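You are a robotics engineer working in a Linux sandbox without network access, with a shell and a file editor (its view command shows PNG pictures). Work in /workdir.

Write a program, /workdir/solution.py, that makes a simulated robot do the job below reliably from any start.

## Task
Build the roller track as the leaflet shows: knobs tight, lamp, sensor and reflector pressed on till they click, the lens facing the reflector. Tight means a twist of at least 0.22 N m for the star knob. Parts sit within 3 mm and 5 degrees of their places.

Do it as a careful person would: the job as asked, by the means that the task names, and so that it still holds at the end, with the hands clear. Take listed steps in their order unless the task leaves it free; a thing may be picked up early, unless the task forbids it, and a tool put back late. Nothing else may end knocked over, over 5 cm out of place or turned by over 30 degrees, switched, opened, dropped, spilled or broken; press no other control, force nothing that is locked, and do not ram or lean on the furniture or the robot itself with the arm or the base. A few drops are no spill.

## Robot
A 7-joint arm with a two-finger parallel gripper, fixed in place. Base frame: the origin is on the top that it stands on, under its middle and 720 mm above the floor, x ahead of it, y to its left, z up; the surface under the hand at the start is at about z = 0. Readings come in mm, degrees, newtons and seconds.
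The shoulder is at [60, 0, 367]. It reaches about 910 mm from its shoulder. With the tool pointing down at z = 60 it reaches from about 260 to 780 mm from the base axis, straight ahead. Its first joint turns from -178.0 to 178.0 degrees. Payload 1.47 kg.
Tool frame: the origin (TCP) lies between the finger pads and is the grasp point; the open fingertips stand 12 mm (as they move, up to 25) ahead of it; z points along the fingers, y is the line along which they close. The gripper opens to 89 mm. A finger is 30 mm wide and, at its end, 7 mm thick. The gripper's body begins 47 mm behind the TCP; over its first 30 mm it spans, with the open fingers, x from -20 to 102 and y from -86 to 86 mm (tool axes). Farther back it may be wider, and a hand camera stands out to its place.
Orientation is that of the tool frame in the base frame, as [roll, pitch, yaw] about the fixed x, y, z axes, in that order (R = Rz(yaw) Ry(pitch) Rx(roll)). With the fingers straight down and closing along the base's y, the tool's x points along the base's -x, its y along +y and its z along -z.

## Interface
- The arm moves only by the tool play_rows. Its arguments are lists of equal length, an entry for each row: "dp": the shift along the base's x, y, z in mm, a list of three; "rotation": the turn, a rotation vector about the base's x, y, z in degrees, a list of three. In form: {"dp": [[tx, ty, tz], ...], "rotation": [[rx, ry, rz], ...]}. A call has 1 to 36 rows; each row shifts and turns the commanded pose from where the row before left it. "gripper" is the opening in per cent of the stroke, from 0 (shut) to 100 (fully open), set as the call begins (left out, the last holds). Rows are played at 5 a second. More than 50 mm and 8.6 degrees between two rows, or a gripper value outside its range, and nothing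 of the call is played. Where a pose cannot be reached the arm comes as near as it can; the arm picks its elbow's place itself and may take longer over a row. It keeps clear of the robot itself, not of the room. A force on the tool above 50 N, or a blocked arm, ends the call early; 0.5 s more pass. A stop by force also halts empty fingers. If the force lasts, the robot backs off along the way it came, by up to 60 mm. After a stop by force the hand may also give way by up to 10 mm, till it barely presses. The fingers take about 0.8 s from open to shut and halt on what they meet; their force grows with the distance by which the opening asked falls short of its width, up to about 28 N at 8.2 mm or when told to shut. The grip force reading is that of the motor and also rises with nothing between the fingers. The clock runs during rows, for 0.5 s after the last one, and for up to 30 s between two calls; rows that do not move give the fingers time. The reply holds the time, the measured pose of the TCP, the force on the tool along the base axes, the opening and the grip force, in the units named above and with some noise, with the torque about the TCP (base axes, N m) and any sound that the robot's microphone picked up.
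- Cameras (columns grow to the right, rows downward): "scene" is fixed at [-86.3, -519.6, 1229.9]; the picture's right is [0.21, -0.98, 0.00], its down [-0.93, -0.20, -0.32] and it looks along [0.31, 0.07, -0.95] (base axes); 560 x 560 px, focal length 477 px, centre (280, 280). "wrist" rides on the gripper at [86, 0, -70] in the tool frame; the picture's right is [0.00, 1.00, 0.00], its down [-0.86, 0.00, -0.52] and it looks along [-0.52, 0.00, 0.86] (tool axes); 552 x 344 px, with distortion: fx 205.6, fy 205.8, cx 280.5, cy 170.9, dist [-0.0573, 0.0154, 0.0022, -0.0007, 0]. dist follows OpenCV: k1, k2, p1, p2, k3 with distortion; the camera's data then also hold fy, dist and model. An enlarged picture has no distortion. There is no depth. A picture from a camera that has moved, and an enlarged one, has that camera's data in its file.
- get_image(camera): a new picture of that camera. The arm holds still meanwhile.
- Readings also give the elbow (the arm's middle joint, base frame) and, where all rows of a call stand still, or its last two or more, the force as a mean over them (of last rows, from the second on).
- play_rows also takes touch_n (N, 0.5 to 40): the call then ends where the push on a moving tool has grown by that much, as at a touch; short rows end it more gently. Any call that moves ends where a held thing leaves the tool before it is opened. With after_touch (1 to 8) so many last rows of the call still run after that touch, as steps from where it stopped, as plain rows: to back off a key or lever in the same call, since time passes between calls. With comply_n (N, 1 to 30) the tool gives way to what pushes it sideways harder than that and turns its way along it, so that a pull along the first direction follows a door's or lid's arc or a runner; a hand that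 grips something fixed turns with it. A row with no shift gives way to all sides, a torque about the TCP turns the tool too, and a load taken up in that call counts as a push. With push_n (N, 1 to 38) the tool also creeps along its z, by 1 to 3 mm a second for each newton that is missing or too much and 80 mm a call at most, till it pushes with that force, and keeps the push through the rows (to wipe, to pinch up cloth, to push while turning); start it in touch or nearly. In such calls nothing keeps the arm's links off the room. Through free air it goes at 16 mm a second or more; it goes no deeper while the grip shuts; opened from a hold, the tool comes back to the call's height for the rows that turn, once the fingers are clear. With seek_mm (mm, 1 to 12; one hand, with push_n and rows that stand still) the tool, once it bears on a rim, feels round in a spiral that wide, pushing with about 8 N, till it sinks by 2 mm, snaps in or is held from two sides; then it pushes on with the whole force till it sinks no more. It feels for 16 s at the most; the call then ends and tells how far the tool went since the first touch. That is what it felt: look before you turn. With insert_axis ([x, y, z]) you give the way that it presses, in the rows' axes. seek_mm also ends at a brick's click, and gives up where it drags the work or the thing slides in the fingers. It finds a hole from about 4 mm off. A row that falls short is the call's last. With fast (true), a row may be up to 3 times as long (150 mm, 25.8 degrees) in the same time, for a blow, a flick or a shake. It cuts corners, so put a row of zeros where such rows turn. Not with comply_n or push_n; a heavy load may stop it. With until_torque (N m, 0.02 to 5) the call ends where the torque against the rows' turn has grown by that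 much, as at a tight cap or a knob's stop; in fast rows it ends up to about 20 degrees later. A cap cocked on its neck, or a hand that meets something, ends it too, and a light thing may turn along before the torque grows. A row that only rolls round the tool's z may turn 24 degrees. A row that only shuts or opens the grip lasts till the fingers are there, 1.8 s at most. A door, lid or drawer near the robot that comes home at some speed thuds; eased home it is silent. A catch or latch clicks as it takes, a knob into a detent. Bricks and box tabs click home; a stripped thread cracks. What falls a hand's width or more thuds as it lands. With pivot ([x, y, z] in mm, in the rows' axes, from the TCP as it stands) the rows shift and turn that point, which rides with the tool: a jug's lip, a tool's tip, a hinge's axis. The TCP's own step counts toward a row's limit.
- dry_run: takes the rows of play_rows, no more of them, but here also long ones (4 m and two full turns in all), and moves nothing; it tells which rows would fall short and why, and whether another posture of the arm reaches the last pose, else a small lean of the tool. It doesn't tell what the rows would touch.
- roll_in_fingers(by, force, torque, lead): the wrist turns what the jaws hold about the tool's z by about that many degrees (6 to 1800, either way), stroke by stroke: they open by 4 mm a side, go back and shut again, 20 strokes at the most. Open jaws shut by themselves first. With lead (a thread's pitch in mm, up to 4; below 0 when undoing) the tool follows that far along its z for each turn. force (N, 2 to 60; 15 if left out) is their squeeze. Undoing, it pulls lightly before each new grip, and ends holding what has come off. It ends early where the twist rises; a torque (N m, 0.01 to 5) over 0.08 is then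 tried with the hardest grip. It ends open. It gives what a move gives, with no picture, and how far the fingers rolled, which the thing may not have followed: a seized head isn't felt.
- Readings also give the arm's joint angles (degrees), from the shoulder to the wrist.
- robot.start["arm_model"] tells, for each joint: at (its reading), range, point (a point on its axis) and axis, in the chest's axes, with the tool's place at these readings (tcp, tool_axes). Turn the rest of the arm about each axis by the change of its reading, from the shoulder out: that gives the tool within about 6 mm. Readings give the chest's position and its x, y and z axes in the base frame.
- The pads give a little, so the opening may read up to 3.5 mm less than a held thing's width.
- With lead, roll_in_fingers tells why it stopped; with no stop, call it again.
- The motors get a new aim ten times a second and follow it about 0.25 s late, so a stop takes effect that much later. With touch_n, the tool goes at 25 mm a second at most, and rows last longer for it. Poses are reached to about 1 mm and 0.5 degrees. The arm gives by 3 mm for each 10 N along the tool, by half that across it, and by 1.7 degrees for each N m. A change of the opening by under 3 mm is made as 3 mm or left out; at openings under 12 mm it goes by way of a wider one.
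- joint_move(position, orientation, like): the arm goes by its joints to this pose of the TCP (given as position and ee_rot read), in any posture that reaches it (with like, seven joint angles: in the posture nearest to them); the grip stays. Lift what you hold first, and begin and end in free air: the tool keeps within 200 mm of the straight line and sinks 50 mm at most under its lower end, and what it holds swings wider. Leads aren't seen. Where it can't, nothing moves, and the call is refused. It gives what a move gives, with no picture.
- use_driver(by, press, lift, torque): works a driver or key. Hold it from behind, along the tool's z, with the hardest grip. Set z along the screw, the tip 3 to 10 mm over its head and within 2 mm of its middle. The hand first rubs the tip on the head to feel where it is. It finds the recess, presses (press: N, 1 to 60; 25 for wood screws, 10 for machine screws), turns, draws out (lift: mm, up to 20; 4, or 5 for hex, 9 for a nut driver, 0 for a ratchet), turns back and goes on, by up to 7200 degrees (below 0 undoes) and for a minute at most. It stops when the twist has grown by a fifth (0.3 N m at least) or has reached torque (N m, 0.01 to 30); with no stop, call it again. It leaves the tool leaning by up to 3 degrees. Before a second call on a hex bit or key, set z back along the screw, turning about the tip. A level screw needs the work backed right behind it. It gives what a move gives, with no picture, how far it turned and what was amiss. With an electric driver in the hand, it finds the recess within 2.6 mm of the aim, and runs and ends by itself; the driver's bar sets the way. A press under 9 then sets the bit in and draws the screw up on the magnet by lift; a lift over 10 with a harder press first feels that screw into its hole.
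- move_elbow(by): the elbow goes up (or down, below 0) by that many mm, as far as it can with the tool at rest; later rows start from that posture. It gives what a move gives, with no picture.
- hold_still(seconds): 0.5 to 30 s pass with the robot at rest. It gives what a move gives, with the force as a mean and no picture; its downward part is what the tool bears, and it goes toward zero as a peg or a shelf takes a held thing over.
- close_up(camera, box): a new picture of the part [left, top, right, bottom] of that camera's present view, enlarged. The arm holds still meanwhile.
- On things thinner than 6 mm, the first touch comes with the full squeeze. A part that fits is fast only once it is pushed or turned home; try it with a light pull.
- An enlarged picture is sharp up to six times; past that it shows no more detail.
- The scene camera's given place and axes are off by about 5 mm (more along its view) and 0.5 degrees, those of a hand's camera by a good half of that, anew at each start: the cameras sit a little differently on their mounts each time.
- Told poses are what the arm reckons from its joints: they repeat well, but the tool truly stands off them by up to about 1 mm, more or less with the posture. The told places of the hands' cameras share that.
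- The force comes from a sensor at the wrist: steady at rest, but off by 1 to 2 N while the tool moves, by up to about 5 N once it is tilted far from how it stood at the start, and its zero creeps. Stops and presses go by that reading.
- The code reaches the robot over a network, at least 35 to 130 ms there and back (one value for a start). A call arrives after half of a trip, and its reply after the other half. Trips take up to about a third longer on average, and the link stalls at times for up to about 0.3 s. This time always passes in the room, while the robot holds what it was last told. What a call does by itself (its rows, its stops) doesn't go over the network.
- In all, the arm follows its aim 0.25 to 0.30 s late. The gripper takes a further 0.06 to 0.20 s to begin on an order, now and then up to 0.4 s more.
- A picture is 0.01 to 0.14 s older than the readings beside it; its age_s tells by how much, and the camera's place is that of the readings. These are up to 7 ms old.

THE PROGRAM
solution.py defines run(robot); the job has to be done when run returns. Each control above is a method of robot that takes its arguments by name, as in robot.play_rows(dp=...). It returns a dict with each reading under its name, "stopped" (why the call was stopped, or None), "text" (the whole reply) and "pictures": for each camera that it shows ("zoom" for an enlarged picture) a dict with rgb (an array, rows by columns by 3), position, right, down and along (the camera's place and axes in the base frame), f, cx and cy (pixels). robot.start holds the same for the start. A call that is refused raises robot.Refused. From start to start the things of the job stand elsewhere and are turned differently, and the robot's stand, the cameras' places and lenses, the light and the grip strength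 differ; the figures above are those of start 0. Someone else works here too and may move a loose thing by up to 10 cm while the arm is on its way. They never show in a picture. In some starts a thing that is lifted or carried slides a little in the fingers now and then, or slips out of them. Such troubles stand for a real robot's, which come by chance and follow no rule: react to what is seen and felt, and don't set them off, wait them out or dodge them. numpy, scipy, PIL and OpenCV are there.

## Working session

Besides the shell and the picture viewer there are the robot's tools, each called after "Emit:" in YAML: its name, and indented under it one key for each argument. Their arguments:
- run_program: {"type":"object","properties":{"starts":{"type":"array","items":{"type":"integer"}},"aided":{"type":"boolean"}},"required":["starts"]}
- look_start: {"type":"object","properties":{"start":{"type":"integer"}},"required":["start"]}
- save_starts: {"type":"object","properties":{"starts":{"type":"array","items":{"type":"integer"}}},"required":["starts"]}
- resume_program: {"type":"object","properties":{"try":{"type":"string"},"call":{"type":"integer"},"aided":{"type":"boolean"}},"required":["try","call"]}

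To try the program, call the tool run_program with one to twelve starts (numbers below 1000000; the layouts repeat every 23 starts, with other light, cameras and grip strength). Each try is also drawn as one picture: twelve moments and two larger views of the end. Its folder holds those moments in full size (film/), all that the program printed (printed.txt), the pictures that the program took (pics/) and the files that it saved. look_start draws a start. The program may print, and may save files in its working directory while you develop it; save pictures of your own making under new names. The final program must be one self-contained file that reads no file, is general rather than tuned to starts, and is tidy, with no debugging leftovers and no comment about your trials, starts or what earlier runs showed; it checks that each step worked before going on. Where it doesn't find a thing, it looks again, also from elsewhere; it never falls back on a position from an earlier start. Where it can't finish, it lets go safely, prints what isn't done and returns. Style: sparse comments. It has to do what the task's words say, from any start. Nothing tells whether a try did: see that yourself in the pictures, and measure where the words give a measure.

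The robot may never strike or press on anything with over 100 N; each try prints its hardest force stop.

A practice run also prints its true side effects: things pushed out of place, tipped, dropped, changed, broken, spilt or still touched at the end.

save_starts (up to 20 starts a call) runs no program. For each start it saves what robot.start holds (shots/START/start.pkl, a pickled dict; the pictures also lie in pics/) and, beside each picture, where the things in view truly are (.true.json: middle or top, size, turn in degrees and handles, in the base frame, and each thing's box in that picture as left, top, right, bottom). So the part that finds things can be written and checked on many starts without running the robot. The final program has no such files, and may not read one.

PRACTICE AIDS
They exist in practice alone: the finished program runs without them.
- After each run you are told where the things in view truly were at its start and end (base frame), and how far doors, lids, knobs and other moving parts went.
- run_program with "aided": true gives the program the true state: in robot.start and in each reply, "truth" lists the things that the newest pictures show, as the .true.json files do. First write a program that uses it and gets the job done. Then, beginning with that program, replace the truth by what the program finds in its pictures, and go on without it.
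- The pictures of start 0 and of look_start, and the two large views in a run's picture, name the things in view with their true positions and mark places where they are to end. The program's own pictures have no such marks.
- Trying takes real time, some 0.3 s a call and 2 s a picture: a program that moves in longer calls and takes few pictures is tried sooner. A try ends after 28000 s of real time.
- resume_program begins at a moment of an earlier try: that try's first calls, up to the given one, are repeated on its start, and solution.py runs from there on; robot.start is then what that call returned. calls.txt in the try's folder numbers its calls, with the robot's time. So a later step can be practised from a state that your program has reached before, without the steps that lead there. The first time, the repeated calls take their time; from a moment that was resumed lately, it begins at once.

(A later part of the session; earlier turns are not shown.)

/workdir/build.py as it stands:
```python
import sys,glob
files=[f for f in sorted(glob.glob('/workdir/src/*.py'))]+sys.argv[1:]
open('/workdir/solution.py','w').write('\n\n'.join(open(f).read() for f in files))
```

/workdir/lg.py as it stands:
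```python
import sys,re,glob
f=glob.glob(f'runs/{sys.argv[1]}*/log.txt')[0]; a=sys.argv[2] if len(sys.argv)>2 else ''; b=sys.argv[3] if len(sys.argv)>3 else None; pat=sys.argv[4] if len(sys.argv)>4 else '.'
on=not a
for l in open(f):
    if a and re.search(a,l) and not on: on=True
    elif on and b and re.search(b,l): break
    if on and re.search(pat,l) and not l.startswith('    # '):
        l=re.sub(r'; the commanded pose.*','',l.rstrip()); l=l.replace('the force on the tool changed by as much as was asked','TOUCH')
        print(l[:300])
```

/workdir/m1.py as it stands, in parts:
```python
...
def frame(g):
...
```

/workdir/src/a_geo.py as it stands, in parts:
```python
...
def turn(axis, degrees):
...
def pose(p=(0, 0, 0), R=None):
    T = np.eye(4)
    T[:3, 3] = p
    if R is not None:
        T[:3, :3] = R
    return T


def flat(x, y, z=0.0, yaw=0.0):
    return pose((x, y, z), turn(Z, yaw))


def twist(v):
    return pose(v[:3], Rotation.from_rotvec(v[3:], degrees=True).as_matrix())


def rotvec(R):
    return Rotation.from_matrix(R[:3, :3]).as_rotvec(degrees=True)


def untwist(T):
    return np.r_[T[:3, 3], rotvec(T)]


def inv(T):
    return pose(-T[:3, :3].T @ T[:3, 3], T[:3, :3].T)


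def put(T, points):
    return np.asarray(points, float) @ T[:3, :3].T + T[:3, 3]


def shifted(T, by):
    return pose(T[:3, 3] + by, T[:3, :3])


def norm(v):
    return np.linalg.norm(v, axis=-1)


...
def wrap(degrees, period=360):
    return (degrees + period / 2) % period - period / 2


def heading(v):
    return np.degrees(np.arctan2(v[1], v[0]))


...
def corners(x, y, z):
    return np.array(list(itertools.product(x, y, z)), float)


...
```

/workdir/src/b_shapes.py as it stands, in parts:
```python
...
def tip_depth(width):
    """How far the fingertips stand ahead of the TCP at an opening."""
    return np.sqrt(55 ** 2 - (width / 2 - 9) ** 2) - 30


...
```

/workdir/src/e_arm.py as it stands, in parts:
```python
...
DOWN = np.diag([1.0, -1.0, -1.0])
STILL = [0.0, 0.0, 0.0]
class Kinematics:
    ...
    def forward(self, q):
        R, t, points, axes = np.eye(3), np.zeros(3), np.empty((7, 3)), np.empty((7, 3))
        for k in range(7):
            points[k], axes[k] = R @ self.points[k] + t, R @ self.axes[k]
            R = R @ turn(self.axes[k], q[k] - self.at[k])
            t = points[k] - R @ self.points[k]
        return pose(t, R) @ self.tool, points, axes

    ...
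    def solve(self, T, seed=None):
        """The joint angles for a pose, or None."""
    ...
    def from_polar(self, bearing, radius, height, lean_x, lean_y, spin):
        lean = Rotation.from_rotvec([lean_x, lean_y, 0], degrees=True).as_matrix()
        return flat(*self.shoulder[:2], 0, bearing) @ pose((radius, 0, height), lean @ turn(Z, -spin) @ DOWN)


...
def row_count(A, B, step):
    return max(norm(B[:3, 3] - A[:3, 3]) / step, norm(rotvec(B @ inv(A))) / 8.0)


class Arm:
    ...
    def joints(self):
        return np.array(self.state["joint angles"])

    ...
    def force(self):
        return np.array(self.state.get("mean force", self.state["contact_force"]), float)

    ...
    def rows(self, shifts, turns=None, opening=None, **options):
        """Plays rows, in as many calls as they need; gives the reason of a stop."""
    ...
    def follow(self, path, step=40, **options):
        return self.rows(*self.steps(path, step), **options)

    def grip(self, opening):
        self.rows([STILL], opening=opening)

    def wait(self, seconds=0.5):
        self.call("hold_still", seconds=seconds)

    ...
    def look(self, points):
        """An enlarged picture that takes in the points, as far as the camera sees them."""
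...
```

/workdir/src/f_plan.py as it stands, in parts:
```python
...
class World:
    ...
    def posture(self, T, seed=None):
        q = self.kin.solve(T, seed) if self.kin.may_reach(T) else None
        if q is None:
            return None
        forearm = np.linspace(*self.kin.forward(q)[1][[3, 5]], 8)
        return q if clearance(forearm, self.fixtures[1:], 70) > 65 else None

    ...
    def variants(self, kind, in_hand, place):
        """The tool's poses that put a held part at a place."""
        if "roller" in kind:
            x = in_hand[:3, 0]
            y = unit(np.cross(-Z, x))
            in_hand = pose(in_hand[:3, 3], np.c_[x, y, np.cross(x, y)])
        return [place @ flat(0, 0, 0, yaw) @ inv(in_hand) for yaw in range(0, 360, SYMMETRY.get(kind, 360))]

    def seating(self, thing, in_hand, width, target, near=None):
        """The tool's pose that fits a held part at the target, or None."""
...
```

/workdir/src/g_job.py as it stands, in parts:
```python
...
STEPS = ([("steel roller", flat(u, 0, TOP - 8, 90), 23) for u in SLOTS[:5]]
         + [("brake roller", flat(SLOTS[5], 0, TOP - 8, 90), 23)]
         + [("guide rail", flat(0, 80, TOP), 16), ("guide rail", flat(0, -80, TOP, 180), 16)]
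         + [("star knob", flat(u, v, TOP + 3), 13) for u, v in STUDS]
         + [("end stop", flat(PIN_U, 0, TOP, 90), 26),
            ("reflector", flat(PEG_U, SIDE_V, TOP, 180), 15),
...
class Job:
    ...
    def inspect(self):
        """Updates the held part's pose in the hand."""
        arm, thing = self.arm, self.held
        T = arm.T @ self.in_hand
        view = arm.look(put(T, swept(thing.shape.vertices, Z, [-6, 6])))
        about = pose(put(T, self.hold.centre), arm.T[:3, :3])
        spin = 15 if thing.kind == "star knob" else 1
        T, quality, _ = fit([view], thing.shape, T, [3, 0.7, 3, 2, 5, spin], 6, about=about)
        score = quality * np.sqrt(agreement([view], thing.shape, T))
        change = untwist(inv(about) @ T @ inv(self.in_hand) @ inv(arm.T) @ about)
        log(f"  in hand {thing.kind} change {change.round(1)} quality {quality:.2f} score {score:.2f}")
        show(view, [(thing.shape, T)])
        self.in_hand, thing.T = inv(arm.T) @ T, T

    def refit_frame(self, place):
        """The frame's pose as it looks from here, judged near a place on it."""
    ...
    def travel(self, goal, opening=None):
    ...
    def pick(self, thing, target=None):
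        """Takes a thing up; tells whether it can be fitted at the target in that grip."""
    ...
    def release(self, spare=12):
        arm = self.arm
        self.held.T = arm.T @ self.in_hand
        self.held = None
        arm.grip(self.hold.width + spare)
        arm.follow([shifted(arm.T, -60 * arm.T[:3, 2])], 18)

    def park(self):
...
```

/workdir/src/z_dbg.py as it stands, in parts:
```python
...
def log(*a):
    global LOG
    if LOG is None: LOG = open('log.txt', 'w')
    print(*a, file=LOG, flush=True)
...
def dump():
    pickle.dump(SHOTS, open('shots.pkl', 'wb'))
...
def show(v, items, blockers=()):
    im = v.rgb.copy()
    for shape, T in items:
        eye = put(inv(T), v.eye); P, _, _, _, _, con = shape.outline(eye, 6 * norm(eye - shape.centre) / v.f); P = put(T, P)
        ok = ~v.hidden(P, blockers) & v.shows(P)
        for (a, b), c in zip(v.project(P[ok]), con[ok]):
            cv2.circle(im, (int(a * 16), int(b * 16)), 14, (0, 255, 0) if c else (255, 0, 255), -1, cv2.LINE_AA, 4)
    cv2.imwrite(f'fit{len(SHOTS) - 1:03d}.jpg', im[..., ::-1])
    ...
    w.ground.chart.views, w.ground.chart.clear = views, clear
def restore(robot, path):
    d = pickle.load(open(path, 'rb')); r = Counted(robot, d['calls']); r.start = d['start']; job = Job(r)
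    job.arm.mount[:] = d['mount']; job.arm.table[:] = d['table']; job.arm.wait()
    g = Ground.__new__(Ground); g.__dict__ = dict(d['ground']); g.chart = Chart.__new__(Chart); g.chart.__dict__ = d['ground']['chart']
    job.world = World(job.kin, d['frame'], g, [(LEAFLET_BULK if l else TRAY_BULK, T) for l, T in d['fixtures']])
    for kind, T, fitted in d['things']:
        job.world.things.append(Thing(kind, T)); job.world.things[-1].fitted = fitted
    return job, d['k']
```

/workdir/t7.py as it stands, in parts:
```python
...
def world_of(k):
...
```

```bash
cd /workdir && python3 lg.py 011
```

```text
dict_keys(['stopped', 'text', 't', 'position', 'ee_rot', 'contact_force', 'torque', 'grip_width', 'gripper_force', 'joint angles', 'elbow', 'chest position', 'chest axes', 'pictures', 'arm_model'])
    . 1.1 play_ [0.0 0.0 -55.7] {'gripper': 44.9} p[411.8 60.7 299.2] r[-180.0 0.0 -180.0] F[-0.1 0.1 -0.2] T[-0.02 -0.01 0.0] w40.5/0.1 q[83 -48 -61 139 -42 75 -134]
    . 4.5 joint  {} p[327.2 -193.7 250.2] r[180.0 0.0 -36.2] F[0.3 -0.2 0.2] T[0.02 0.04 0.0] w40.5/0.1 q[-35 -21 -1 152 0 50 0]
    . 6.2 play_ [-72.8 52.8 -90.2] {} p[253.8 -141.2 159.5] r[-179.9 0.0 -35.6] F[0.0 0.0 -0.2] T[0.0 0.0 0.01] w40.5/0.1 q[-35 -27 -1 174 -1 33 0]
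every row is in reach
    . 7.3 play_ [-23.7 17.9 0.5] {} p[231.0 -123.0 159.9] r[-180.0 -0.2 -36.1] F[-0.1 0.0 0.0] T[0.0 -0.01 0.0] w40.5/0.0 q[-35 -37 -1 180 -1 37 1]
   allow [130.0, -220.0] elbow [-50.9, 76.9, 631.9]
every row is in reach
    . 8.4 play_ [-17.1 11.5 0.1] {} p[213.8 -111.2 160.4] r[-179.8 -0.1 -36.1] F[-0.2 0.3 0.1] T[-0.04 -0.02 0.0] w40.5/0.1 q[-8 -54 -46 181 -46 53 28]
   allow [150.0, -220.0] elbow [-159.0, -6.0, 569.0]
every row is in reach
    . 9.5 play_ [-16.1 11.4 -0.4] {} p[197.7 -100.0 159.6] r[-180.0 0.1 -35.7] F[-0.1 0.0 -0.2] T[0.0 0.0 0.0] w40.5/0.1 q[6 -91 -72 181 -71 90 43]
   allow [130.0, -160.0] elbow [-225.8, -81.1, 380.0]
    . 10.7 play_ [0.0 0.2 -54.6] {} p[199.4 -101.0 133.1] r[179.7 0.7 -35.7] F[-0.3 -0.2 -0.1] T[0.02 -0.04 0.01] w40.5/0.0 q[9 -104 -89 181 -89 105 46]  {'out of reach approached as far as the arm can': 'row 3 (row 3: joint 4 at its end (1 is at the shoulder); short by 8.0 mm and 0.0 degrees)'}
   allow [130.0, -150.0] elbow [-213.0, -94.9, 295.1]
    . 11.9 play_ [-1.7 1.2 -28.1] {} p[199.9 -101.4 128.3] r[179.8 0.7 -45.4] F[-0.1 -0.3 -0.1] T[0.04 0.0 0.0] w40.5/0.0 q[8 -102 -91 181 -90 102 55]  {'out of reach approached as far as the arm can': "row 3 (row 3: the arm would meet the robot's body; short by 3.0 mm and 7.0 degrees)"}
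   allow [120.0, -160.0] elbow [-216.0, -94.1, 306.0]
    . 12.9 play_ [-2.2 1.6 -23.3] {} p[199.9 -101.3 128.2] r[179.8 0.7 -45.9] F[-0.1 -0.2 0.0] T[0.03 -0.01 0.0] w40.5/0.2 q[8 -102 -91 181 -90 102 55]  {'out of reach approached as far as the arm can': "row 2 (row 2: the arm would meet the robot's body; short by 2.0 mm and 7.0 degrees)"}
   allow [120.0, -160.0] elbow [-216.1, -93.1, 306.0]
    . 13.9 play_ [-2.2 1.5 -23.2] {} p[199.9 -101.3 128.2] r[179.8 0.7 -45.9] F[-0.2 -0.2 -0.2] T[0.04 -0.02 0.0] w40.5/0.1 q[8 -102 -91 181 -90 102 55]  {'out of reach approached as far as the arm can': "row 2 (row 2: the arm would meet the robot's body; short by 3.0 mm and 6.0 degrees)"}
   allow [120.0, -160.0] elbow [-216.1, -93.1, 306.0]
    . 14.7 play_ [-2.2 1.5 -23.2] {} p[199.9 -101.3 128.2] r[179.8 0.7 -45.9] F[-0.2 -0.2 0.1] T[0.03 -0.01 0.0] w40.5/0.0 q[8 -102 -91 181 -90 102 55]  {'out of reach approached as far as the arm can': "row 1 (row 1: the arm would meet the robot's body; short by 12.0 mm and 5.0 degrees)"}
   allow [120.0, -160.0] elbow [-216.1, -93.1, 306.0]
    . 15.7 play_ [-2.2 1.5 -23.2] {} p[199.9 -101.3 128.2] r[179.8 0.7 -45.9] F[-0.1 -0.1 -0.2] T[0.01 -0.01 0.01] w40.5/0.1 q[8 -102 -91 181 -90 102 55]  {'out of reach approached as far as the arm can': "row 2 (row 2: the arm would meet the robot's body; short by 2.0 mm and 7.0 degrees)"}
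   allow [120.0, -160.0] elbow [-216.1, -93.1, 306.0]
    . 16.7 play_ [-2.2 1.5 -23.2] {} p[199.9 -101.3 128.2] r[179.8 0.7 -45.4] F[0.0 0.0 -0.1] T[0.0 0.01 0.01] w40.5/0.1 q[8 -102 -91 181 -90 102 55]  {'out of reach approached as far as the arm can': "row 2 (row 2: the arm would meet the robot's body; short by 1.0 mm and 7.0 degrees)"}
   allow [0.0, -160.0] elbow [-216.0, -93.9, 306.9]
    . 17.5 play_ [-2.2 1.5 -23.2] {} p[199.9 -101.3 128.2] r[179.8 0.7 -45.4] F[0.1 -0.2 0.0] T[0.03 0.03 0.0] w40.5/0.1 q[8 -102 -91 181 -90 102 55]  {'out of reach approached as far as the arm can': "row 1 (row 1: the arm would meet the robot's body; short by 12.0 mm and 5.0 degrees)"}
   allow [0.0, -160.0] elbow [-216.0, -93.9, 306.9]
    . 18.4 play_ [-2.2 1.5 31.8] {} p[197.7 -100.1 160.4] r[179.8 -0.3 -36.1] F[-0.2 0.1 -0.2] T[-0.02 -0.02 0.0] w40.5/0.1 q[9 -102 -76 181 -76 101 46]
   allow [130.0, -160.0] elbow [-218.0, -95.8, 321.0]
    . 20.8 play_ [105.3 -76.0 -0.4] {} p[303.3 -175.4 159.3] r[179.9 0.1 -35.9] F[-0.3 0.0 0.0] T[-0.01 -0.05 0.0] w40.5/0.1 q[44 -88 -82 155 -82 92 55]
   allow [120.0, -230.0] elbow [-116.2, -239.0, 384.9]
    . 24.4 play_ [-59.8 -235.5 0.7] {} p[243.3 -411.3 161.3] r[-179.8 0.2 -65.9] F[-0.1 0.0 0.0] T[0.0 0.0 0.0] w40.5/0.2 q[38 -87 -85 125 -84 92 50]
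   allow [120.0, -220.0] elbow [-137.1, -222.0, 386.0]
```

```bash
cd /workdir && cat > t16.py <<'E'
from t7 import *
w=world_of(3); kin=w.kin
b=heading(np.array([198,-100])-kin.shoulder[:2])
for s5 in (1,-1):
  for q3 in (10,20,30,-10,-20,-30):
    out=[]
    for z in (105,160,250):
        T=kin.from_polar(b,170,z,0,0,60*s5)
        q=kin.solve(T,[b-q3,-10,q3,155,s5*150,-25,-s5*90]); out.append(None if q is None else q.round().astype(int).tolist())
    print(s5,q3,out)
E
OMP_NUM_THREADS=1 python3 t16.py
```

```text
1 10 [None, None, None]
1 20 [None, None, None]
1 30 [None, None, None]
1 -10 [None, None, None]
1 -20 [None, None, None]
1 -30 [None, None, None]
-1 10 [None, None, None]
-1 20 [None, None, None]
-1 30 [None, None, None]
-1 -10 [None, None, None]
-1 -20 [None, None, None]
-1 -30 [None, None, None]
```

```bash
cd /workdir && cat > t16.py <<'E'
from t7 import *
from scipy.optimize import least_squares
w=world_of(3); kin=w.kin
b=heading(np.array([198,-100])-kin.shoulder[:2])
rng=np.random.default_rng(0)
lo,hi=np.array([[-175,175],[-116,118],[-175,175],[-3,181],[-175,175],[-95,178],[-400,400]]).T
for z in (105,):
  T=kin.from_polar(b,170,z,0,0,0); res=[]
  for i in range(150):
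    def f(q):
        N=kin.forward(q)[0]; return np.r_[N[:3,3]-T[:3,3],rotvec(N@inv(T))*4]
    r=least_squares(f,rng.uniform(lo,hi)*[1,1,1,1,1,1,.3],bounds=(lo,hi),max_nfev=60)
    if r.cost<0.01:
        P=kin.forward(r.x)[1]; r.x[6]=wrap(r.x[6]); res.append((r.x.round().astype(int).tolist(),P[3].round().tolist(),P[4].round().tolist()))
  for r in sorted(res,key=lambda r:-r[1][2])[:28]: print(r)
E
OMP_NUM_THREADS=1 python3 t16.py
```

```text
([-166, -6, 124, 160, -164, -18, 159], [127.0, -29.0, 656.0], [239.0, -164.0, 352.0])
([-5, 4, -34, 159, -172, -17, 169], [122.0, -35.0, 656.0], [250.0, -155.0, 352.0])
([-16, 4, -22, 159, -175, -17, 173], [121.0, -38.0, 656.0], [254.0, -151.0, 352.0])
([88, -7, -116, 160, 161, -18, -154], [105.0, -58.0, 656.0], [273.0, -112.0, 352.0])
([-11, 4, -27, 159, -174, -17, 172], [121.0, -37.0, 656.0], [252.0, -153.0, 352.0])
([118, -4, -151, 159, 173, -17, -171], [114.0, -47.0, 656.0], [266.0, -134.0, 352.0])
([-163, -6, 120, 160, -162, -18, 156], [128.0, -27.0, 656.0], [236.0, -165.0, 352.0])
([-12, 4, -26, 159, -174, -17, 172], [121.0, -37.0, 656.0], [252.0, -153.0, 352.0])
([-12, 4, -27, 159, -174, -17, 172], [121.0, -37.0, 656.0], [252.0, -153.0, 352.0])
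([0, 4, -39, 159, -170, -17, 167], [123.0, -34.0, 656.0], [248.0, -157.0, 352.0])
([123, -4, -157, 159, 175, -17, -173], [115.0, -46.0, 656.0], [264.0, -136.0, 352.0])
([117, -4, -150, 159, 173, -17, -170], [114.0, -47.0, 656.0], [266.0, -134.0, 352.0])
([175, -4, 146, 159, -172, -17, 169], [122.0, -35.0, 656.0], [250.0, -155.0, 352.0])
([175, -4, 146, 159, -172, -17, 169], [122.0, -35.0, 656.0], [250.0, -155.0, 352.0])
([174, -4, 146, 159, -172, -17, 169], [122.0, -35.0, 656.0], [250.0, -155.0, 352.0])
([-15, 4, -23, 159, -175, -17, 173], [121.0, -37.0, 656.0], [254.0, -151.0, 352.0])
([-6, 4, -33, 159, -172, -17, 170], [122.0, -35.0, 656.0], [250.0, -155.0, 352.0])
([-15, 4, -23, 159, -175, -17, 173], [121.0, -38.0, 656.0], [254.0, -151.0, 352.0])
([-101, 9, 76, 161, 153, -18, -143], [100.0, -65.0, 655.0], [274.0, -99.0, 352.0])
([-98, 8, 72, 161, 155, -18, -147], [102.0, -63.0, 655.0], [274.0, -103.0, 352.0])
([22, 7, -67, 160, -159, -18, 151], [130.0, -23.0, 655.0], [230.0, -168.0, 352.0])
([84, -7, -111, 161, 157, -18, -149], [103.0, -61.0, 655.0], [274.0, -107.0, 352.0])
([-158, -7, 113, 160, -159, -18, 151], [130.0, -23.0, 655.0], [230.0, -168.0, 352.0])
([77, -9, -102, 162, 150, -19, -140], [98.0, -68.0, 654.0], [274.0, -94.0, 352.0])
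([72, -12, -94, 163, 142, -20, -129], [90.0, -78.0, 653.0], [271.0, -80.0, 352.0])
([72, -13, -93, 163, 140, -20, -127], [89.0, -81.0, 652.0], [270.0, -78.0, 352.0])
([-109, 13, 88, 164, 139, -21, -125], [87.0, -83.0, 652.0], [270.0, -75.0, 352.0])
([69, -16, -88, 165, 133, -22, -118], [81.0, -93.0, 649.0], [266.0, -66.0, 352.0])
```

```bash
cd /workdir && grep CHECKPOINT runs/009_start7/log.txt | head -3; python3 - <<'E'
s=open('src/z_dbg.py').read()
s=s.replace("def restore(robot, path):","def restore(robot, path, calls=None):")
open('src/z_dbg.py','w').write(s)
E
cat > exp5.py <<'E'
def run(robot):
    import traceback
    job, first = restore(robot, '/workdir/runs/009_start7/state08.pkl')
    arm, w = job.arm, job.world
    arm.mount[:] = twist([-0.2,-1.45,-1.5,0.16,-0.07,0.06]); w.frame = flat(283.6,-289.2,0,-89.95)
    for t in w.things:
        if t.fitted: t.T = w.frame @ min((p for k,p,_ in STEPS if k==t.kind), key=lambda p: norm((w.frame@p)[:3,3]-t.T[:3,3]))
    def roll(deg, per=8, lead=0, **o):
        n = int(np.ceil(abs(deg)/per)); z = arm.T[:3,2]
        return arm.rows([z*lead*deg/360/n]*n, [z*deg/n]*n, **o)
    def pull():
        arm.rows([[0,0,1.5],[0,0,1.5],STILL,STILL,STILL]); f = arm.force.copy(); log('PULL', f, arm.T[2,3]); arm.follow([shifted(arm.T,-4*Z)], 2, touch_n=3); return f[2]
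    try:
      for k,(off,tilt) in zip((8,9,10,11), ((0,0),(1.5,0),(2.5,0),(0,4))):
        kind, place, lead_in = STEPS[k]; log('STEP', k, off, tilt)
        thing = min([t for t in w.things if t.kind == kind and not t.fitted], key=lambda t: norm(t.centre - arm.T[:3, 3]))
        job.pick(thing, w.frame @ place)
        T = w.seating(thing, job.in_hand, 30, w.frame @ place, -170)
        job.travel(shifted(T, 41 * Z)); arm.wait(); job.inspect()
        target = job.refit_frame(place) @ place
        T = min(w.variants(kind, job.in_hand, shifted(target, off*X) @ pose((0,0,13)) @ pose(R=turn(X,tilt)) @ pose((0,0,-13))), key=lambda V: row_count(V, arm.T, 1e3))
        for above in (12, 3): arm.follow([shifted(T, (lead_in + above) * Z)], 10)
        arm.follow([shifted(T, -3 * Z)], 2, touch_n=3)
        log("  error", untwist(inv(T) @ arm.T).round(2), 'bottom', (arm.T @ job.in_hand)[:3,3])
        arm.rows([STILL]*5, push_n=5); log("  pushed", (arm.T @ job.in_hand)[:3,3])
        caught = pull() < -3
        for i in range(4):
            roll(60, push_n=5); log("  turned", 60*i+60, (arm.T @ job.in_hand)[:3,3])
            caught = pull() < -3
        if not caught:
            arm.follow([shifted(arm.T, 40*Z)], 10); job.park(); thing.fitted = True; continue
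        if k in (8, 11):
            for i in range(14):
                arm.grip(44); roll(-240, 24); arm.grip(0)
                stop = roll(240, push_n=4, until_torque=0.1); log("  stroke", i, arm.T[2,3])
                if stop: break
            arm.wait()
            for i in range(14 if k == 8 else 40):
                if arm.joints[6] > 150: arm.grip(44); roll(-120, 24); arm.grip(0)
                roll(3); arm.wait(); log('  TQ', i, arm.state['torque'], arm.state['ee_rot'], arm.width, arm.state.get('heard'))
                if k == 8 and abs(arm.state['torque'][2]) > 0.5: break
        job.release(14); thing.fitted = True; thing.T = w.frame @ place
        v = arm.look(put(thing.T, corners((-30,30),(-30,30),(0,50)))); show(v, [])
    except Exception:
        log(traceback.format_exc()); print(traceback.format_exc()[-600:])
    dump()
E
python3 build.py exp5.py; sed -n 213,222p runs/009_start7/calls.txt;  head -3 runs/009_start7/calls.txt
```

```text
CHECKPOINT 7 calls 202 t 279.5
CHECKPOINT 8 calls 222 t 311.2
CHECKPOINT 9 calls 250 t 367.8
213 302.8 s hold_still
214 302.9 s close_up
215 302.9 s close_up
216 304.0 s play_rows
217 304.8 s play_rows
218 307.4 s play_rows
219 308.4 s play_rows
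220 310.2 s play_rows
221 311.2 s hold_still
222 311.3 s close_up
1 1.6 s play_rows
2 3.7 s joint_move
3 4.5 s play_rows
```

Emit:
resume_program:
  try: "009_start7"
  call: 222

```text
start 7: the program ran to its end; ended at 531 s after 121 calls; force stops 0; side effects: none; picture: runs/012_start7/film.png
truly, at the start (base frame, mm): steel roller middle [245.0, 95.0, 21.0], turned -90.0 degrees; steel roller middle [245.0, 33.0, 21.0], turned -90.0 degrees; steel roller middle [245.0, -29.0, 21.0], turned -90.0 degrees; steel roller middle [401.0, 95.0, 21.0], turned -90.0 degrees; steel roller middle [401.0, 33.0, 21.0], turned -90.0 degrees; brake roller middle [401.0, -29.0, 21.0], turned -90.0 degrees; guide rail middle [440.0, -229.0, 11.0], turned -84.0 degrees; guide rail middle [449.0, -622.0, 11.0], turned -88.0 degrees; end stop middle [283.0, -388.0, 23.0], turned 52.0 degrees; star knob middle [90.0, -289.0, 18.0], turned 6.0 degrees; star knob middle [139.0, -720.0, 18.0], turned 147.0 degrees; star knob middle [215.0, -607.0, 18.0], turned 34.0 degrees; star knob middle [129.0, -445.0, 18.0], turned 37.0 degrees; light sensor middle [121.0, -774.0, 25.0], turned 66.0 degrees; reflector middle [134.0, -579.0, 27.0], turned -62.0 degrees; signal lamp middle [594.0, -513.0, 26.0], turned 135.0 degrees
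truly, at the end (base frame, mm): steel roller middle [284.0, -317.0, 44.0], turned -90.0 degrees; steel roller middle [283.0, -213.0, 44.0], turned -90.0 degrees; steel roller middle [284.0, -159.0, 44.0], turned -90.0 degrees; steel roller middle [283.0, -369.0, 44.0], turned -90.0 degrees; steel roller middle [284.0, -263.0, 44.0], turned -90.0 degrees; brake roller middle [283.0, -421.0, 44.0], turned -90.0 degrees; guide rail middle [362.0, -289.0, 63.0], turned -90.0 degrees; guide rail middle [204.0, -291.0, 63.0], turned 90.0 degrees; end stop middle [33.0, -399.0, 23.0], turned 0.0 degrees; star knob middle [369.0, -200.0, 76.0], turned 95.0 degrees; star knob middle [139.0, -720.0, 18.0], turned 147.0 degrees; star knob middle [215.0, -607.0, 18.0], turned 34.0 degrees; star knob middle [369.0, -380.0, 79.0], turned -119.0 degrees; light sensor middle [121.0, -774.0, 25.0], turned 66.0 degrees; reflector middle [134.0, -579.0, 27.0], turned -62.0 degrees; signal lamp middle [594.0, -513.0, 26.0], turned 135.0 degrees
Traceback (most recent call last):
  File "solution.py", line 1504, in run
    arm.follow([shifted(arm.T, 40*Z)], 10); job.park(); thing.fitted = True; continue
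                                            ~~~~~~~~^^
  File "solution.py", line 1378, in park
    self.travel(shifted(T, 50 * Z))
    ~~~~~~~~~~~^^^^^^^^^^^^^^^^^^^^
  File "solution.py", line 1330, in travel
    raise Trouble("no clear way")
<run_path>.Trouble: no clear way
```

```bash
cd /workdir && python3 lg.py 012 '' zzz 'STEP|in hand|frame|error|sight|heard|PULL|pushed|turned|stroke|TQ|Trace|Error' | cut -c1-170
```

```text
STEP 8 0 0
  sight star knob [  90.7 -288.7   17.5] moved [-0.5 -0.5  0.   0.   0.  -0. ] score 0.86
  in hand star knob change [-0.4  0.7  0.9 -0.3  1.  -0.5] quality 0.90 score 0.88
  in hand star knob change [ 0.3 -0.8  0.7  0.8  0.2  1.1] quality 0.55 score 0.47
  frame [-2.4  0.4  0.   0.   0.   0.1] quality 0.71 amount 272
  error [  0.07  -0.23 -11.72  -0.09  -0.05  -0.22] bottom [ 369.74398775 -196.43103191   66.71874828]
  pushed [ 369.94398775 -196.53103191   66.71874828]
PULL [-0.06  0.32  0.33] 116.9
  turned 60 [ 371.44056155 -197.25119138   66.7209298 ]
PULL [-0.1   0.11  0.2 ] 115.6
  turned 120 [ 371.87853292 -197.47930756   66.63200602]
PULL [-0.08 -0.18  0.35] 115.7
  turned 180 [ 370.68248388 -198.91411625   65.34305683]
PULL [-0.27  0.15  0.01] 115.5
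  turned 240 [ 369.85763161 -200.592003     61.13589941]
PULL [ 2.58 -6.94 -4.54] 109.4
  stroke 0 108.5
  stroke 1 107.3
  stroke 2 104.6
  stroke 3 102.4
  stroke 4 99.6
  stroke 5 97.6
  TQ 0 [-0.07, -0.05, -0.01] [177.1, 0.5, -45.6] 30.4 None
  TQ 1 [-0.02, -0.01, 0.0] [177.1, 0.5, -48.6] 30.4 None
  TQ 2 [0.09, 0.04, 0.06] [177.3, 0.2, -51.7] 30.4 None
  TQ 3 [0.07, -0.09, 0.0] [177.2, 0.2, -54.6] 30.4 None
  TQ 4 [0.0, -0.04, 0.04] [177.1, 0.0, -57.5] 30.4 None
  TQ 5 [-0.01, -0.1, 0.02] [177.2, 0.0, -60.8] 30.4 None
  TQ 6 [0.01, -0.1, 0.03] [177.3, -0.5, -63.9] 30.4 None
  TQ 7 [0.01, 0.04, 0.03] [177.3, -0.5, -66.8] 30.4 None
  TQ 8 [0.07, -0.17, 0.01] [177.3, -0.7, -69.7] 30.4 None
  TQ 9 [0.02, -0.02, 0.03] [177.3, -0.7, -72.7] 30.4 None
  TQ 10 [0.03, -0.01, -0.01] [177.3, -0.7, -75.9] 30.4 None
  TQ 11 [-0.03, -0.03, 0.04] [177.3, -0.8, -78.7] 30.4 None
  TQ 12 [-0.12, -0.2, 0.0] [177.4, -1.0, -81.8] 30.4 None
  TQ 13 [-0.03, -0.03, 0.0] [177.3, -1.2, -84.9] 30.4 None
STEP 9 1.5 0
  sight star knob [ 130.1 -444.5   17.5] moved [-0.1 -0.5  0.   0.   0.  -0. ] score 0.94
  in hand star knob change [-0.8  0.   0.7  0.3  0.8  0.5] quality 0.99 score 0.98
  in hand star knob change [ 0.4 -0.6  0.5  0.4  0.3  0.9] quality 0.72 score 0.64
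  frame [-0.3 -0.2  0.   0.   0.   0.1] quality 0.69 amount 321
  error [ -0.73   0.14 -11.15  -0.12  -0.02   0.03] bottom [ 370.45528659 -378.93014022   66.1600427 ]
  pushed [ 370.27211779 -379.13085182   65.86158102]
PULL [-1.11  0.09  0.42] 114.8
  turned 60 [ 370.23759643 -379.1165815    62.55470403]
PULL [-0.2   0.33  0.06] 114.0
  turned 120 [ 370.02771121 -380.20926861   60.9685677 ]
PULL [-2.87 -0.1  -0.77] 108.8
  turned 180 [ 369.56237116 -381.01132889   60.59782688]
PULL [-0.43 -3.62 -4.06] 108.4
  turned 240 [ 368.52412734 -380.95379812   60.20625529]
PULL [-1.18 -3.55 -2.19] 108.1
Traceback (most recent call last):
```

```bash
cd /workdir && python3 - <<'E'
s=open('exp5.py').read()
a=s.index("    def pull():"); b=s.index("    except Exception:")
s=s[:a]+'''    def pull():
        z = arm.T[2,3]
        arm.rows([[0,0,1]]*5, touch_n=40); arm.wait(); log('PULL', arm.force, arm.T[2,3]-z); arm.rows([[0,0,-1]]*4)
    try:
      for k,(off,tilt) in zip((8,9,10,11), ((0,0),(2,0),(-3.5,0),(0,4))):
        kind, place, lead_in = STEPS[k]; log('STEP', k, off, tilt)
        thing = min([t for t in w.things if t.kind == kind and not t.fitted], key=lambda t: norm(t.centre - arm.T[:3, 3]))
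        job.pick(thing, w.frame @ place)
        target = w.frame @ place
        Ts = [V for V in w.variants(kind, job.in_hand, target) if w.posture(V) is not None]
        T = min(Ts, key=lambda V: abs(w.posture(V)[6] + 130))
        job.travel(shifted(T, 41 * Z)); arm.wait(); job.refit_frame(place)
        T = min(w.variants(kind, job.in_hand, shifted(target, off*X) @ pose((0,0,13)) @ pose(R=turn(X,tilt)) @ pose((0,0,-13))), key=lambda V: row_count(V, arm.T, 1e3))
        for above in (12, 3): arm.follow([shifted(T, (lead_in + above) * Z)], 10)
        arm.follow([shifted(T, -3 * Z)], 2, touch_n=3)
        bottom = lambda: (arm.T @ job.in_hand)[:3,3].round(1)
        log("  error", untwist(inv(T) @ arm.T).round(2), 'bottom', bottom(), target[:3,3])
        arm.rows([STILL]*5, push_n=9, seek_mm=4); log("  pushed", bottom(), arm.state['text'].split('chest axes')[1][50:])
        for i in range(2):
            roll(120, push_n=5, comply_n=2); log("  turned", 120*i+120, bottom(), arm.force)
            pull()
        axis = bottom()[:2] if 0 else target[:2,3]
        for i in range(16):
            arm.grip(44)
            G = flat(*axis, 78.5 + tip_depth(30), heading(arm.T[:3,0])) @ pose(R=DOWN)
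            if i == 0: arm.follow([G], 10)
            roll(-240, 24)
            G = flat(*axis, 78.5 + tip_depth(30), heading(arm.T[:3,0])) @ pose(R=DOWN); arm.follow([G], 10)
            arm.grip(0)
            stop = roll(240, 8, 1, until_torque=0.1); log("  stroke", i, arm.T[:3,3], arm.force, arm.state['torque'], arm.width, arm.joints.round())
            if stop: break
        arm.wait()
        for i in range(12 if k != 11 else 30):
            if arm.joints[6] > 150: arm.grip(44); roll(-120, 24); arm.grip(0)
            log('  TQ', i, arm.state['torque'], arm.state['ee_rot'], arm.width, arm.state.get('heard'))
            if k != 11 and abs(arm.state['torque'][2]) > 0.45: break
            roll(3); h = arm.state.get('heard'); arm.wait()
            if h: log('  heard', h)
        job.release(14); thing.fitted = True; thing.T = w.frame @ place
        v = arm.look(put(thing.T, corners((-30,30),(-30,30),(0,50)))); show(v, [])
'''+s[b:]
open('exp5.py','w').write(s)
s=open('src/g_job.py').read()
s=s.replace("[3, 0.7, 3, 2, 5, spin]","[3, 0.1, 3, 0.3, 3, spin]").replace('15 if thing.kind == "star knob" else 1','3 if thing.kind == "star knob" else 0.3')
open('src/g_job.py','w').write(s)
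E
python3 build.py exp5.py
```

```text
(no output)
```

Emit:
resume_program:
  try: "009_start7"
  call: 222

```text
start 7: the program ran to its end; ended at 1122 s after 430 calls; force stops 0; side effects: none; picture: runs/013_start7/film.png
truly, at the start (base frame, mm): steel roller middle [245.0, 95.0, 21.0], turned -90.0 degrees; steel roller middle [245.0, 33.0, 21.0], turned -90.0 degrees; steel roller middle [245.0, -29.0, 21.0], turned -90.0 degrees; steel roller middle [401.0, 95.0, 21.0], turned -90.0 degrees; steel roller middle [401.0, 33.0, 21.0], turned -90.0 degrees; brake roller middle [401.0, -29.0, 21.0], turned -90.0 degrees; guide rail middle [440.0, -229.0, 11.0], turned -84.0 degrees; guide rail middle [449.0, -622.0, 11.0], turned -88.0 degrees; end stop middle [283.0, -388.0, 23.0], turned 52.0 degrees; star knob middle [90.0, -289.0, 18.0], turned 6.0 degrees; star knob middle [139.0, -720.0, 18.0], turned 147.0 degrees; star knob middle [215.0, -607.0, 18.0], turned 34.0 degrees; star knob middle [129.0, -445.0, 18.0], turned 37.0 degrees; light sensor middle [121.0, -774.0, 25.0], turned 66.0 degrees; reflector middle [134.0, -579.0, 27.0], turned -62.0 degrees; signal lamp middle [594.0, -513.0, 26.0], turned 135.0 degrees
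truly, at the end (base frame, mm): steel roller middle [284.0, -317.0, 44.0], turned -90.0 degrees; steel roller middle [283.0, -213.0, 44.0], turned -90.0 degrees; steel roller middle [284.0, -159.0, 44.0], turned -90.0 degrees; steel roller middle [283.0, -369.0, 44.0], turned -90.0 degrees; steel roller middle [284.0, -263.0, 44.0], turned -90.0 degrees; brake roller middle [283.0, -421.0, 44.0], turned -90.0 degrees; guide rail middle [364.0, -290.0, 63.0], turned -90.0 degrees; guide rail middle [204.0, -291.0, 63.0], turned 90.0 degrees; end stop middle [33.0, -399.0, 23.0], turned 0.0 degrees; star knob middle [369.0, -200.0, 73.0], turned -114.0 degrees; star knob middle [197.0, -380.0, 73.0], turned 123.0 degrees; star knob middle [197.0, -200.0, 73.0], turned 40.0 degrees; star knob middle [369.0, -380.0, 73.0], turned 36.0 degrees; light sensor middle [121.0, -774.0, 25.0], turned 66.0 degrees; reflector middle [134.0, -579.0, 27.0], turned -62.0 degrees; signal lamp middle [594.0, -513.0, 26.0], turned 135.0 degrees
```

```bash
cd /workdir && python3 lg.py 013 '' zzz 'STEP|in hand|frame|error|heard|PULL|pushed|turned|stroke|TQ|Trace|Error|seek' | sed 's/np.float64//g' | cut -c1-260
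```

```text
STEP 8 0 0
  in hand star knob change [-0.3  0.1  0.9 -0.   0.6 -1.8] quality 0.90 score 0.88
  frame [-2.6 -0.4  0.   0.   0.   0. ] quality 0.60 amount 137
  error [-1.54 -0.03 -6.69 -0.11  0.35 -0.36] bottom [ 369.9 -200.3   61.7] [ 369.52142745 -199.12498512   55.        ]
    . 362.0 play_ [0.0 0.0 0.0] {'push_n': 9 'seek_mm': 4} p[369.2 -200.0 108.9] r[179.3 0.4 104.9] F[-0.07 0.75 8.42] T[0.12 -0.03 0.0] w30.1/28.2 q[-30 9 -3 151 2 20 -139]  {'the tool went since the first touch': [-0.2 0.0 -0.6]}
  pushed [ 370.  -200.2   61.3] 0.0, 1.0]]
  turned 120 [ 368.8 -200.    61. ] [ 1.  -0.8  4. ]
PULL [ 5.98 -4.1  -7.14] 0.0
  turned 240 [ 369.8 -199.2   60.6] [ 0.5 -0.4  7. ]
PULL [  6.83  -4.52 -10.26] 0.0
  stroke 0 [ 368.7 -200.6  102.1] [-1.6 -3.6  0.6] [-0.2, -0.32, 0.03] 30.1 [  5.  13. -34. 149.  21.  21.  87.]
  stroke 1 [ 368.9 -200.3  102.4] [ 0.1 -2.2  0.2] [-0.21, -0.18, 0.0] 30.1 [  6.  13. -36. 149.  22.  21.  86.]
  stroke 2 [ 369.2 -200.   102.4] [ 3.4 -1.3  0.2] [-0.15, -0.19, 0.02] 30.1 [  5.  13. -34. 150.  20.  21.  87.]
  stroke 3 [ 368.3 -200.8  102.2] [ 0.7 -6.3  0.5] [-0.2, 0.2, 0.01] 30.1 [  6.  13. -35. 150.  22.  21.  86.]
  stroke 4 [ 369.6 -199.6  102. ] [ 1.6 -1.  -0.3] [0.09, 0.22, -0.01] 30.1 [  5.  13. -34. 149.  20.  21.  88.]
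  stroke 5 [ 368.8 -200.1  102.6] [ 0.7 -2.4  0.3] [-0.09, -0.03, 0.01] 30.1 [  6.  13. -35. 149.  20.  21.  88.]
  stroke 6 [ 368.9 -200.2  102.8] [-0.6 -3.8  0.6] [-0.15, -0.25, 0.02] 30.1 [  5.  13. -34. 150.  20.  20.  88.]
  stroke 7 [ 369.3 -200.   102.8] [ 0.5 -2.4  0.6] [-0.05, -0.09, 0.03] 30.1 [  3.  12. -32. 150.  18.  20.  89.]
  stroke 8 [ 369.3 -198.8  103. ] [-0.1  0.5  0.3] [-0.04, 0.0, -0.1] 30.1 [ -37.   10.    4.  150.   -2.   20. -131.]
  TQ 0 [-0.06, 0.03, -0.04] [-179.9, 0.0, 100.1] 30.1 None
  TQ 1 [0.01, -0.03, 0.07] [-179.9, 0.0, 97.3] 30.1 None
  TQ 2 [-0.05, 0.02, 0.07] [-179.9, 0.0, 94.4] 30.1 None
  TQ 3 [-0.06, 0.03, 0.1] [-179.9, -0.1, 91.3] 30.1 None
  TQ 4 [-0.09, 0.01, 0.08] [-179.8, -0.1, 88.4] 30.1 None
  TQ 5 [-0.18, 0.09, 0.08] [-179.8, -0.1, 85.5] 30.1 None
  TQ 6 [-0.15, -0.07, 0.09] [-179.8, -0.1, 82.2] 30.1 None
  TQ 7 [0.09, -0.11, 0.15] [-179.9, -0.1, 79.4] 30.1 None
  TQ 8 [-0.14, -0.15, 0.21] [-179.9, -0.1, 76.4] 30.1 None
  TQ 9 [0.03, -0.18, 0.26] [-179.9, -0.1, 73.6] 30.1 None
  TQ 10 [-0.08, -0.28, 0.26] [-179.9, -0.1, 70.7] 30.1 None
  TQ 11 [-0.1, -0.03, 0.3] [-179.9, -0.1, 67.6] 30.1 None
STEP 9 2 0
  in hand star knob change [-1.5 -0.2  1.   0.6  0.5  1.1] quality 0.89 score 0.83
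  frame [-0.9  0.4  0.   0.   0.   0.1] quality 0.37 amount 200
  error [ -0.56   0.3  -11.96   0.16  -0.07   0.36] bottom [ 371.6 -379.6   67. ] [ 369.67850706 -379.12491658   55.        ]
    . 550.5 play_ [0.0 0.0 0.0] {'push_n': 9 'seek_mm': 4} p[370.0 -378.9 108.3] r[179.9 0.9 76.0] F[-1.21 0.68 7.6] T[-0.02 -0.04 0.01] w30.1/27.9 q[-45 25 -5 125 3 30 -128] stopped in row 5: it sank and bears again or is held from two sides
  pushed [ 369.1 -380.7   60.7] 0]]
  turned 120 [ 369.6 -379.    60.3] [-0.7 -1.6  4.1]
PULL [ 3.3  -6.4  -7.49] 0.0
  turned 240 [ 370.4 -380.4   60.1] [-1.2 -1.1  3.1]
PULL [ 1.2  -5.68 -6.81] 0.0
  stroke 0 [ 368.3 -380.2  103. ] [ 0.8 -2.   0.4] [-0.3, -0.04, 0.02] 30.1 [ -5.  37. -46. 121.  44.  40.  83.]
  stroke 1 [ 368.7 -379.7  102.8] [ 0.2 -2.2  0.7] [0.2, 0.17, 0.0] 30.1 [ -4.  37. -47. 122.  44.  39.  83.]
  stroke 2 [ 369.5 -379.9  102.6] [ 0.4 -0.8  0.1] [-0.07, -0.11, -0.03] 30.1 [ -4.  38. -46. 122.  44.  39.  83.]
  stroke 3 [ 368.3 -380.2  101.7] [-1.7 -1.6  0.8] [-0.02, -0.07, 0.03] 30.1 [ -5.  37. -46. 121.  43.  39.  84.]
  stroke 4 [ 369.3 -379.6  102.3] [ 1.9 -2.7  0.3] [-0.03, -0.01, 0.04] 30.1 [ -5.  37. -46. 122.  44.  39.  83.]
  stroke 5 [ 368.8 -379.9  102.5] [ 0.  -1.9  0. ] [-0.02, -0.07, 0.02] 30.1 [ -5.  37. -46. 122.  44.  39.  83.]
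  stroke 6 [ 368.7 -380.2  102.2] [-0.3 -4.1 -0.2] [-0.15, 0.06, 0.03] 30.1 [ -5.  37. -46. 121.  44.  39.  83.]
  stroke 7 [ 368.9 -379.9  101.6] [-0.9 -3.5 -0.3] [0.0, -0.09, 0.07] 30.1 [ -5.  38. -46. 121.  44.  39.  84.]
  stroke 8 [ 369.9 -379.5  103.8] [-0.2 -0.1  0.3] [0.01, -0.04, -0.09] 30.1 [ -49.   26.   -2.  124.    3.   30. -123.]
  TQ 0 [0.03, -0.03, -0.06] [179.8, -0.3, 70.1] 30.1 None
  TQ 1 [-0.01, -0.1, 0.04] [179.8, -0.3, 67.1] 30.1 None
  TQ 2 [-0.03, -0.11, 0.02] [179.8, -0.3, 64.1] 30.1 None
  TQ 3 [-0.07, 0.02, 0.04] [179.8, -0.3, 61.1] 30.1 None
  TQ 4 [-0.06, -0.16, 0.09] [179.8, -0.3, 58.1] 30.1 None
  TQ 5 [0.0, -0.05, 0.15] [179.8, -0.3, 55.2] 30.1 None
  TQ 6 [-0.04, 0.0, 0.17] [179.8, -0.3, 52.3] 30.1 None
  TQ 7 [-0.1, -0.1, 0.17] [179.8, -0.3, 49.3] 30.1 None
  TQ 8 [0.07, 0.03, 0.21] [179.9, -0.3, 46.2] 30.1 None
  TQ 9 [0.24, 0.13, 0.16] [179.9, -0.3, 43.4] 30.1 None
  TQ 10 [-0.04, -0.08, 0.28] [179.9, -0.3, 40.4] 30.1 None
  TQ 11 [-0.36, -0.15, 0.3] [-180.0, -0.3, 37.5] 30.4 None
STEP 10 -3.5 0
  in hand star knob change [-2.3 -0.1  1.6  0.3  0.4  0.3] quality 0.93 score 0.89
  frame [-2.5 -0.1  0.   0.   0.  -0. ] quality 0.54 amount 118
  error [ -0.22   0.75 -11.72   0.17   0.26   0.07] bottom [ 194.6 -199.3   66.7] [ 197.52149294 -199.27508342   55.        ]
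    . 738.8 play_ [0.0 0.0 0.0] {'push_n': 9 'seek_mm': 4} p[197.5 -198.5 109.7] r[179.3 0.6 75.3] F[0.5 0.54 6.87] T[-0.02 -0.14 -0.01] w30.1/28.1 q[-49 -11 -8 176 -6 15 -126] stopped in row 5: it sank and bears again or is held from two sides
  pushed [ 197.2 -201.1   61.4] 0]]
  turned 120 [ 197.2 -199.7   61. ] [-3.3 -2.   5.5]
PULL [-0.02 -6.45 -7.85] 0.0
  turned 240 [ 197.8 -200.4   60.5] [-2.2  0.5  5.4]
PULL [ -0.14  -5.04 -13.51] 0.10000000000000853
  stroke 0 [ 197.  -200.2  103.5] [-2.3 -4.   0.5] [-0.2, -0.01, 0.02] 30.1 [-81.  -9.  32. 174.  19.  14.  97.]
  stroke 1 [ 197.2 -199.9  102.8] [-0.9 -8.6 -1.6] [0.18, -0.01, -0.04] 30.1 [-82.  -9.  34. 174.  18.  14.  99.]
  stroke 2 [ 197.1 -200.   103. ] [-0.7 -5.5 -0.2] [0.23, 0.03, -0.05] 30.1 [-82.  -9.  33. 174.  18.  14.  98.]
  stroke 3 [ 196.9 -200.1  102.4] [-1.2 -4.1  0.2] [0.03, -0.12, -0.02] 30.1 [-79.  -9.  29. 174.  17.  14.  98.]
  stroke 4 [ 197.5 -200.1  102.6] [-0.8  1.7  0.1] [-0.15, -0.28, -0.05] 30.1 [-78.  -8.  27. 174.  16.  14.  98.]
  stroke 5 [ 197.1 -200.2  102.6] [-1.9 -3.7  0.3] [0.0, -0.14, 0.01] 30.1 [-79.  -9.  30. 174.  18.  14.  98.]
  stroke 6 [ 196.6 -200.5  102.9] [-2.4 -3.1 -0.2] [0.01, -0.08, -0.01] 30.1 [-78.  -9.  28. 174.  16.  14.  98.]
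  stroke 7 [ 196.5 -200.5  102.5] [-1.9 -4.2  0. ] [-0.11, 0.02, 0.06] 30.1 [-78.  -8.  28. 174.  18.  14.  97.]
  stroke 8 [ 197.5 -199.4  103.3] [-0.5 -0.4  0.1] [0.04, -0.17, -0.1] 30.1 [ -42.   -8.  -16.  174.  -10.   14. -122.]
  TQ 0 [0.0, -0.11, -0.02] [180.0, 0.0, 73.3] 30.1 None
  TQ 1 [0.09, -0.2, 0.0] [180.0, 0.0, 70.5] 30.1 None
  TQ 2 [0.19, -0.19, 0.03] [-180.0, 0.0, 67.3] 30.1 None
  TQ 3 [0.11, 0.0, 0.11] [-180.0, 0.0, 64.5] 30.1 None
  TQ 4 [0.17, 0.07, 0.09] [-180.0, 0.0, 61.4] 30.1 None
  TQ 5 [-0.2, -0.26, 0.03] [-180.0, 0.0, 58.3] 30.1 None
  TQ 6 [-0.14, -0.23, 0.01] [-180.0, 0.1, 55.6] 30.1 None
  TQ 7 [0.22, 0.13, 0.18] [179.9, 0.1, 52.7] 30.1 None
  TQ 8 [0.18, 0.12, 0.18] [179.9, 0.1, 49.5] 30.1 None
  TQ 9 [0.23, 0.09, 0.26] [179.9, 0.1, 46.7] 30.4 None
  TQ 10 [-0.01, -0.24, 0.08] [180.0, 0.1, 43.8] 30.4 None
  TQ 11 [-0.02, -0.02, 0.35] [180.0, 0.1, 40.7] 30.4 None
STEP 11 0 4
  in hand star knob change [-2.8 -0.2  2.   0.4 -0.2 -3.8] quality 0.58 score 0.57
  frame [-1.1 -0.8  0.   0.   0.   0. ] quality 0.66 amount 348
  error [  0.3    0.74 -11.3    0.08  -0.02   0.12] bottom [ 198.4 -379.4   66.4] [ 197.67857255 -379.27501488   55.        ]
    . 932.1 play_ [0.0 0.0 0.0] {'push_n': 9 'seek_mm': 4} p[196.9 -379.2 108.0] r[177.1 -2.0 56.3] F[-1.73 1.07 6.58] T[-0.01 -0.24 -0.03] w30.4/28.2 q[-61 14 -8 144 14 22 -139] stopped in row 5: it sank and bears again or is held from two sides
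  pushed [ 197.9 -381.3   59.3] 0]]
  turned 120 [ 197.7 -379.    58.4] [ 0.1 -1.   5.9]
PULL [ 1.89 -7.52 -8.95] 0.0
  turned 240 [ 200.1 -381.2   58. ] [-2.7 -0.6  3.6]
PULL [-2.41 -5.64 -8.46] 0.0
  stroke 0 [ 196.4 -379.8  102.8] [-2.5 -4.6  0.2] [0.14, 0.05, -0.01] 30.1 [-15.  25. -51. 140.  41.  29.  84.]
  stroke 1 [ 196.9 -380.   102.6] [ 0. -4.  0.] [0.06, -0.04, 0.02] 30.1 [-14.  25. -51. 140.  42.  29.  84.]
  stroke 2 [ 197.5 -380.1  102.6] [-0.7  0.4  0. ] [0.04, -0.07, -0.03] 30.1 [-16.  24. -49. 141.  40.  29.  84.]
  stroke 3 [ 197.  -379.9  102.4] [-0.4 -2.9 -0.1] [0.0, -0.15, 0.02] 30.1 [-15.  25. -50. 140.  41.  29.  84.]
  stroke 4 [ 197.1 -379.8  103.1] [-1.6 -2.8 -0.2] [-0.03, 0.02, 0.0] 30.1 [-17.  24. -49. 141.  39.  29.  85.]
  stroke 5 [ 197.3 -380.2  102.8] [-1.5 -4.4 -0.1] [0.05, -0.17, 0.02] 30.1 [-16.  24. -49. 140.  39.  29.  85.]
  stroke 6 [ 196.4 -380.   103. ] [-0.8 -3.8  0.2] [0.04, -0.13, 0.02] 30.1 [-18.  24. -48. 141.  39.  29.  85.]
  stroke 7 [ 196.3 -380.   102.6] [-2.2 -3.6  0.3] [0.04, -0.14, 0.05] 30.1 [-19.  23. -47. 141.  38.  28.  85.]
  stroke 8 [ 197.8 -379.5  102.6] [-0.6  0.2  0.4] [-0.05, -0.12, -0.01] 30.1 [ -63.   15.   -6.  143.    5.   22. -122.]
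  TQ 0 [-0.04, -0.07, -0.01] [179.7, -0.3, 48.2] 30.1 None
  TQ 1 [-0.02, -0.03, 0.03] [179.7, -0.2, 45.2] 30.1 None
  TQ 2 [0.0, -0.1, 0.11] [179.7, -0.2, 42.4] 30.1 None
  TQ 3 [0.04, -0.18, 0.08] [179.8, -0.2, 39.5] 30.1 None
  TQ 4 [0.03, -0.08, 0.12] [179.8, -0.2, 36.5] 30.1 None
  TQ 5 [-0.11, -0.27, 0.08] [179.8, -0.2, 33.7] 30.1 None
  TQ 6 [0.0, -0.06, 0.24] [179.8, -0.2, 30.7] 30.1 None
  TQ 7 [-0.32, -0.17, 0.17] [179.8, -0.1, 27.6] 30.1 None
  TQ 8 [0.1, -0.05, 0.2] [179.8, -0.1, 24.7] 30.1 None
  TQ 9 [-0.27, -0.1, 0.13] [179.8, -0.1, 21.8] 30.1 None
  TQ 10 [0.0, -0.02, 0.28] [179.9, -0.1, 18.6] 30.4 None
  TQ 11 [0.23, -0.14, 0.29] [179.9, -0.1, 15.9] 30.4 None
  TQ 12 [0.26, -0.16, 0.34] [179.9, -0.1, 13.0] 30.4 None
  TQ 13 [0.19, -0.12, 0.41] [179.7, -0.1, 10.0] 30.4 None
  TQ 14 [0.41, -0.23, 0.33] [179.6, -0.3, 7.0] 30.4 None
  TQ 15 [0.25, -0.24, 0.3] [179.4, -0.4, 4.1] 30.7 None
  TQ 16 [0.24, -0.16, 0.29] [179.6, -0.4, 0.9] 31.2 None
  TQ 17 [0.01, -0.05, 0.42] [179.7, -0.4, -2.1] 31.7 None
  TQ 18 [-0.09, -0.11, 0.39] [179.8, -0.5, -5.4] 32.0 None
  TQ 19 [-0.3, -0.04, 0.38] [179.7, -0.5, -8.1] 32.0 None
  TQ 20 [0.2, -0.18, 0.23] [179.7, -0.6, -11.2] 32.3 None
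  TQ 21 [0.0, -0.14, 0.41] [-179.9, -0.7, -14.3] 32.8 None
  TQ 22 [-0.24, -0.04, 0.13] [-179.9, -0.5, -17.4] 33.3 None
  TQ 23 [0.2, -0.24, 0.3] [-180.0, -0.6, -20.2] 33.3 None
  TQ 24 [0.19, -0.33, 0.22] [179.8, -0.7, -23.5] 33.6 None
  TQ 25 [-0.17, -0.1, 0.31] [-180.0, -0.5, -26.3] 33.6 None
  TQ 26 [0.23, -0.19, 0.11] [179.9, -0.4, -29.5] 33.6 None
  TQ 27 [-0.17, -0.04, 0.01] [-179.8, -0.6, -32.5] 33.3 None
  TQ 28 [-0.35, 0.03, 0.1] [-179.9, -0.7, -35.5] 33.3 None
  TQ 29 [0.12, -0.09, -0.05] [179.9, -0.7, -38.6] 32.8 None
```

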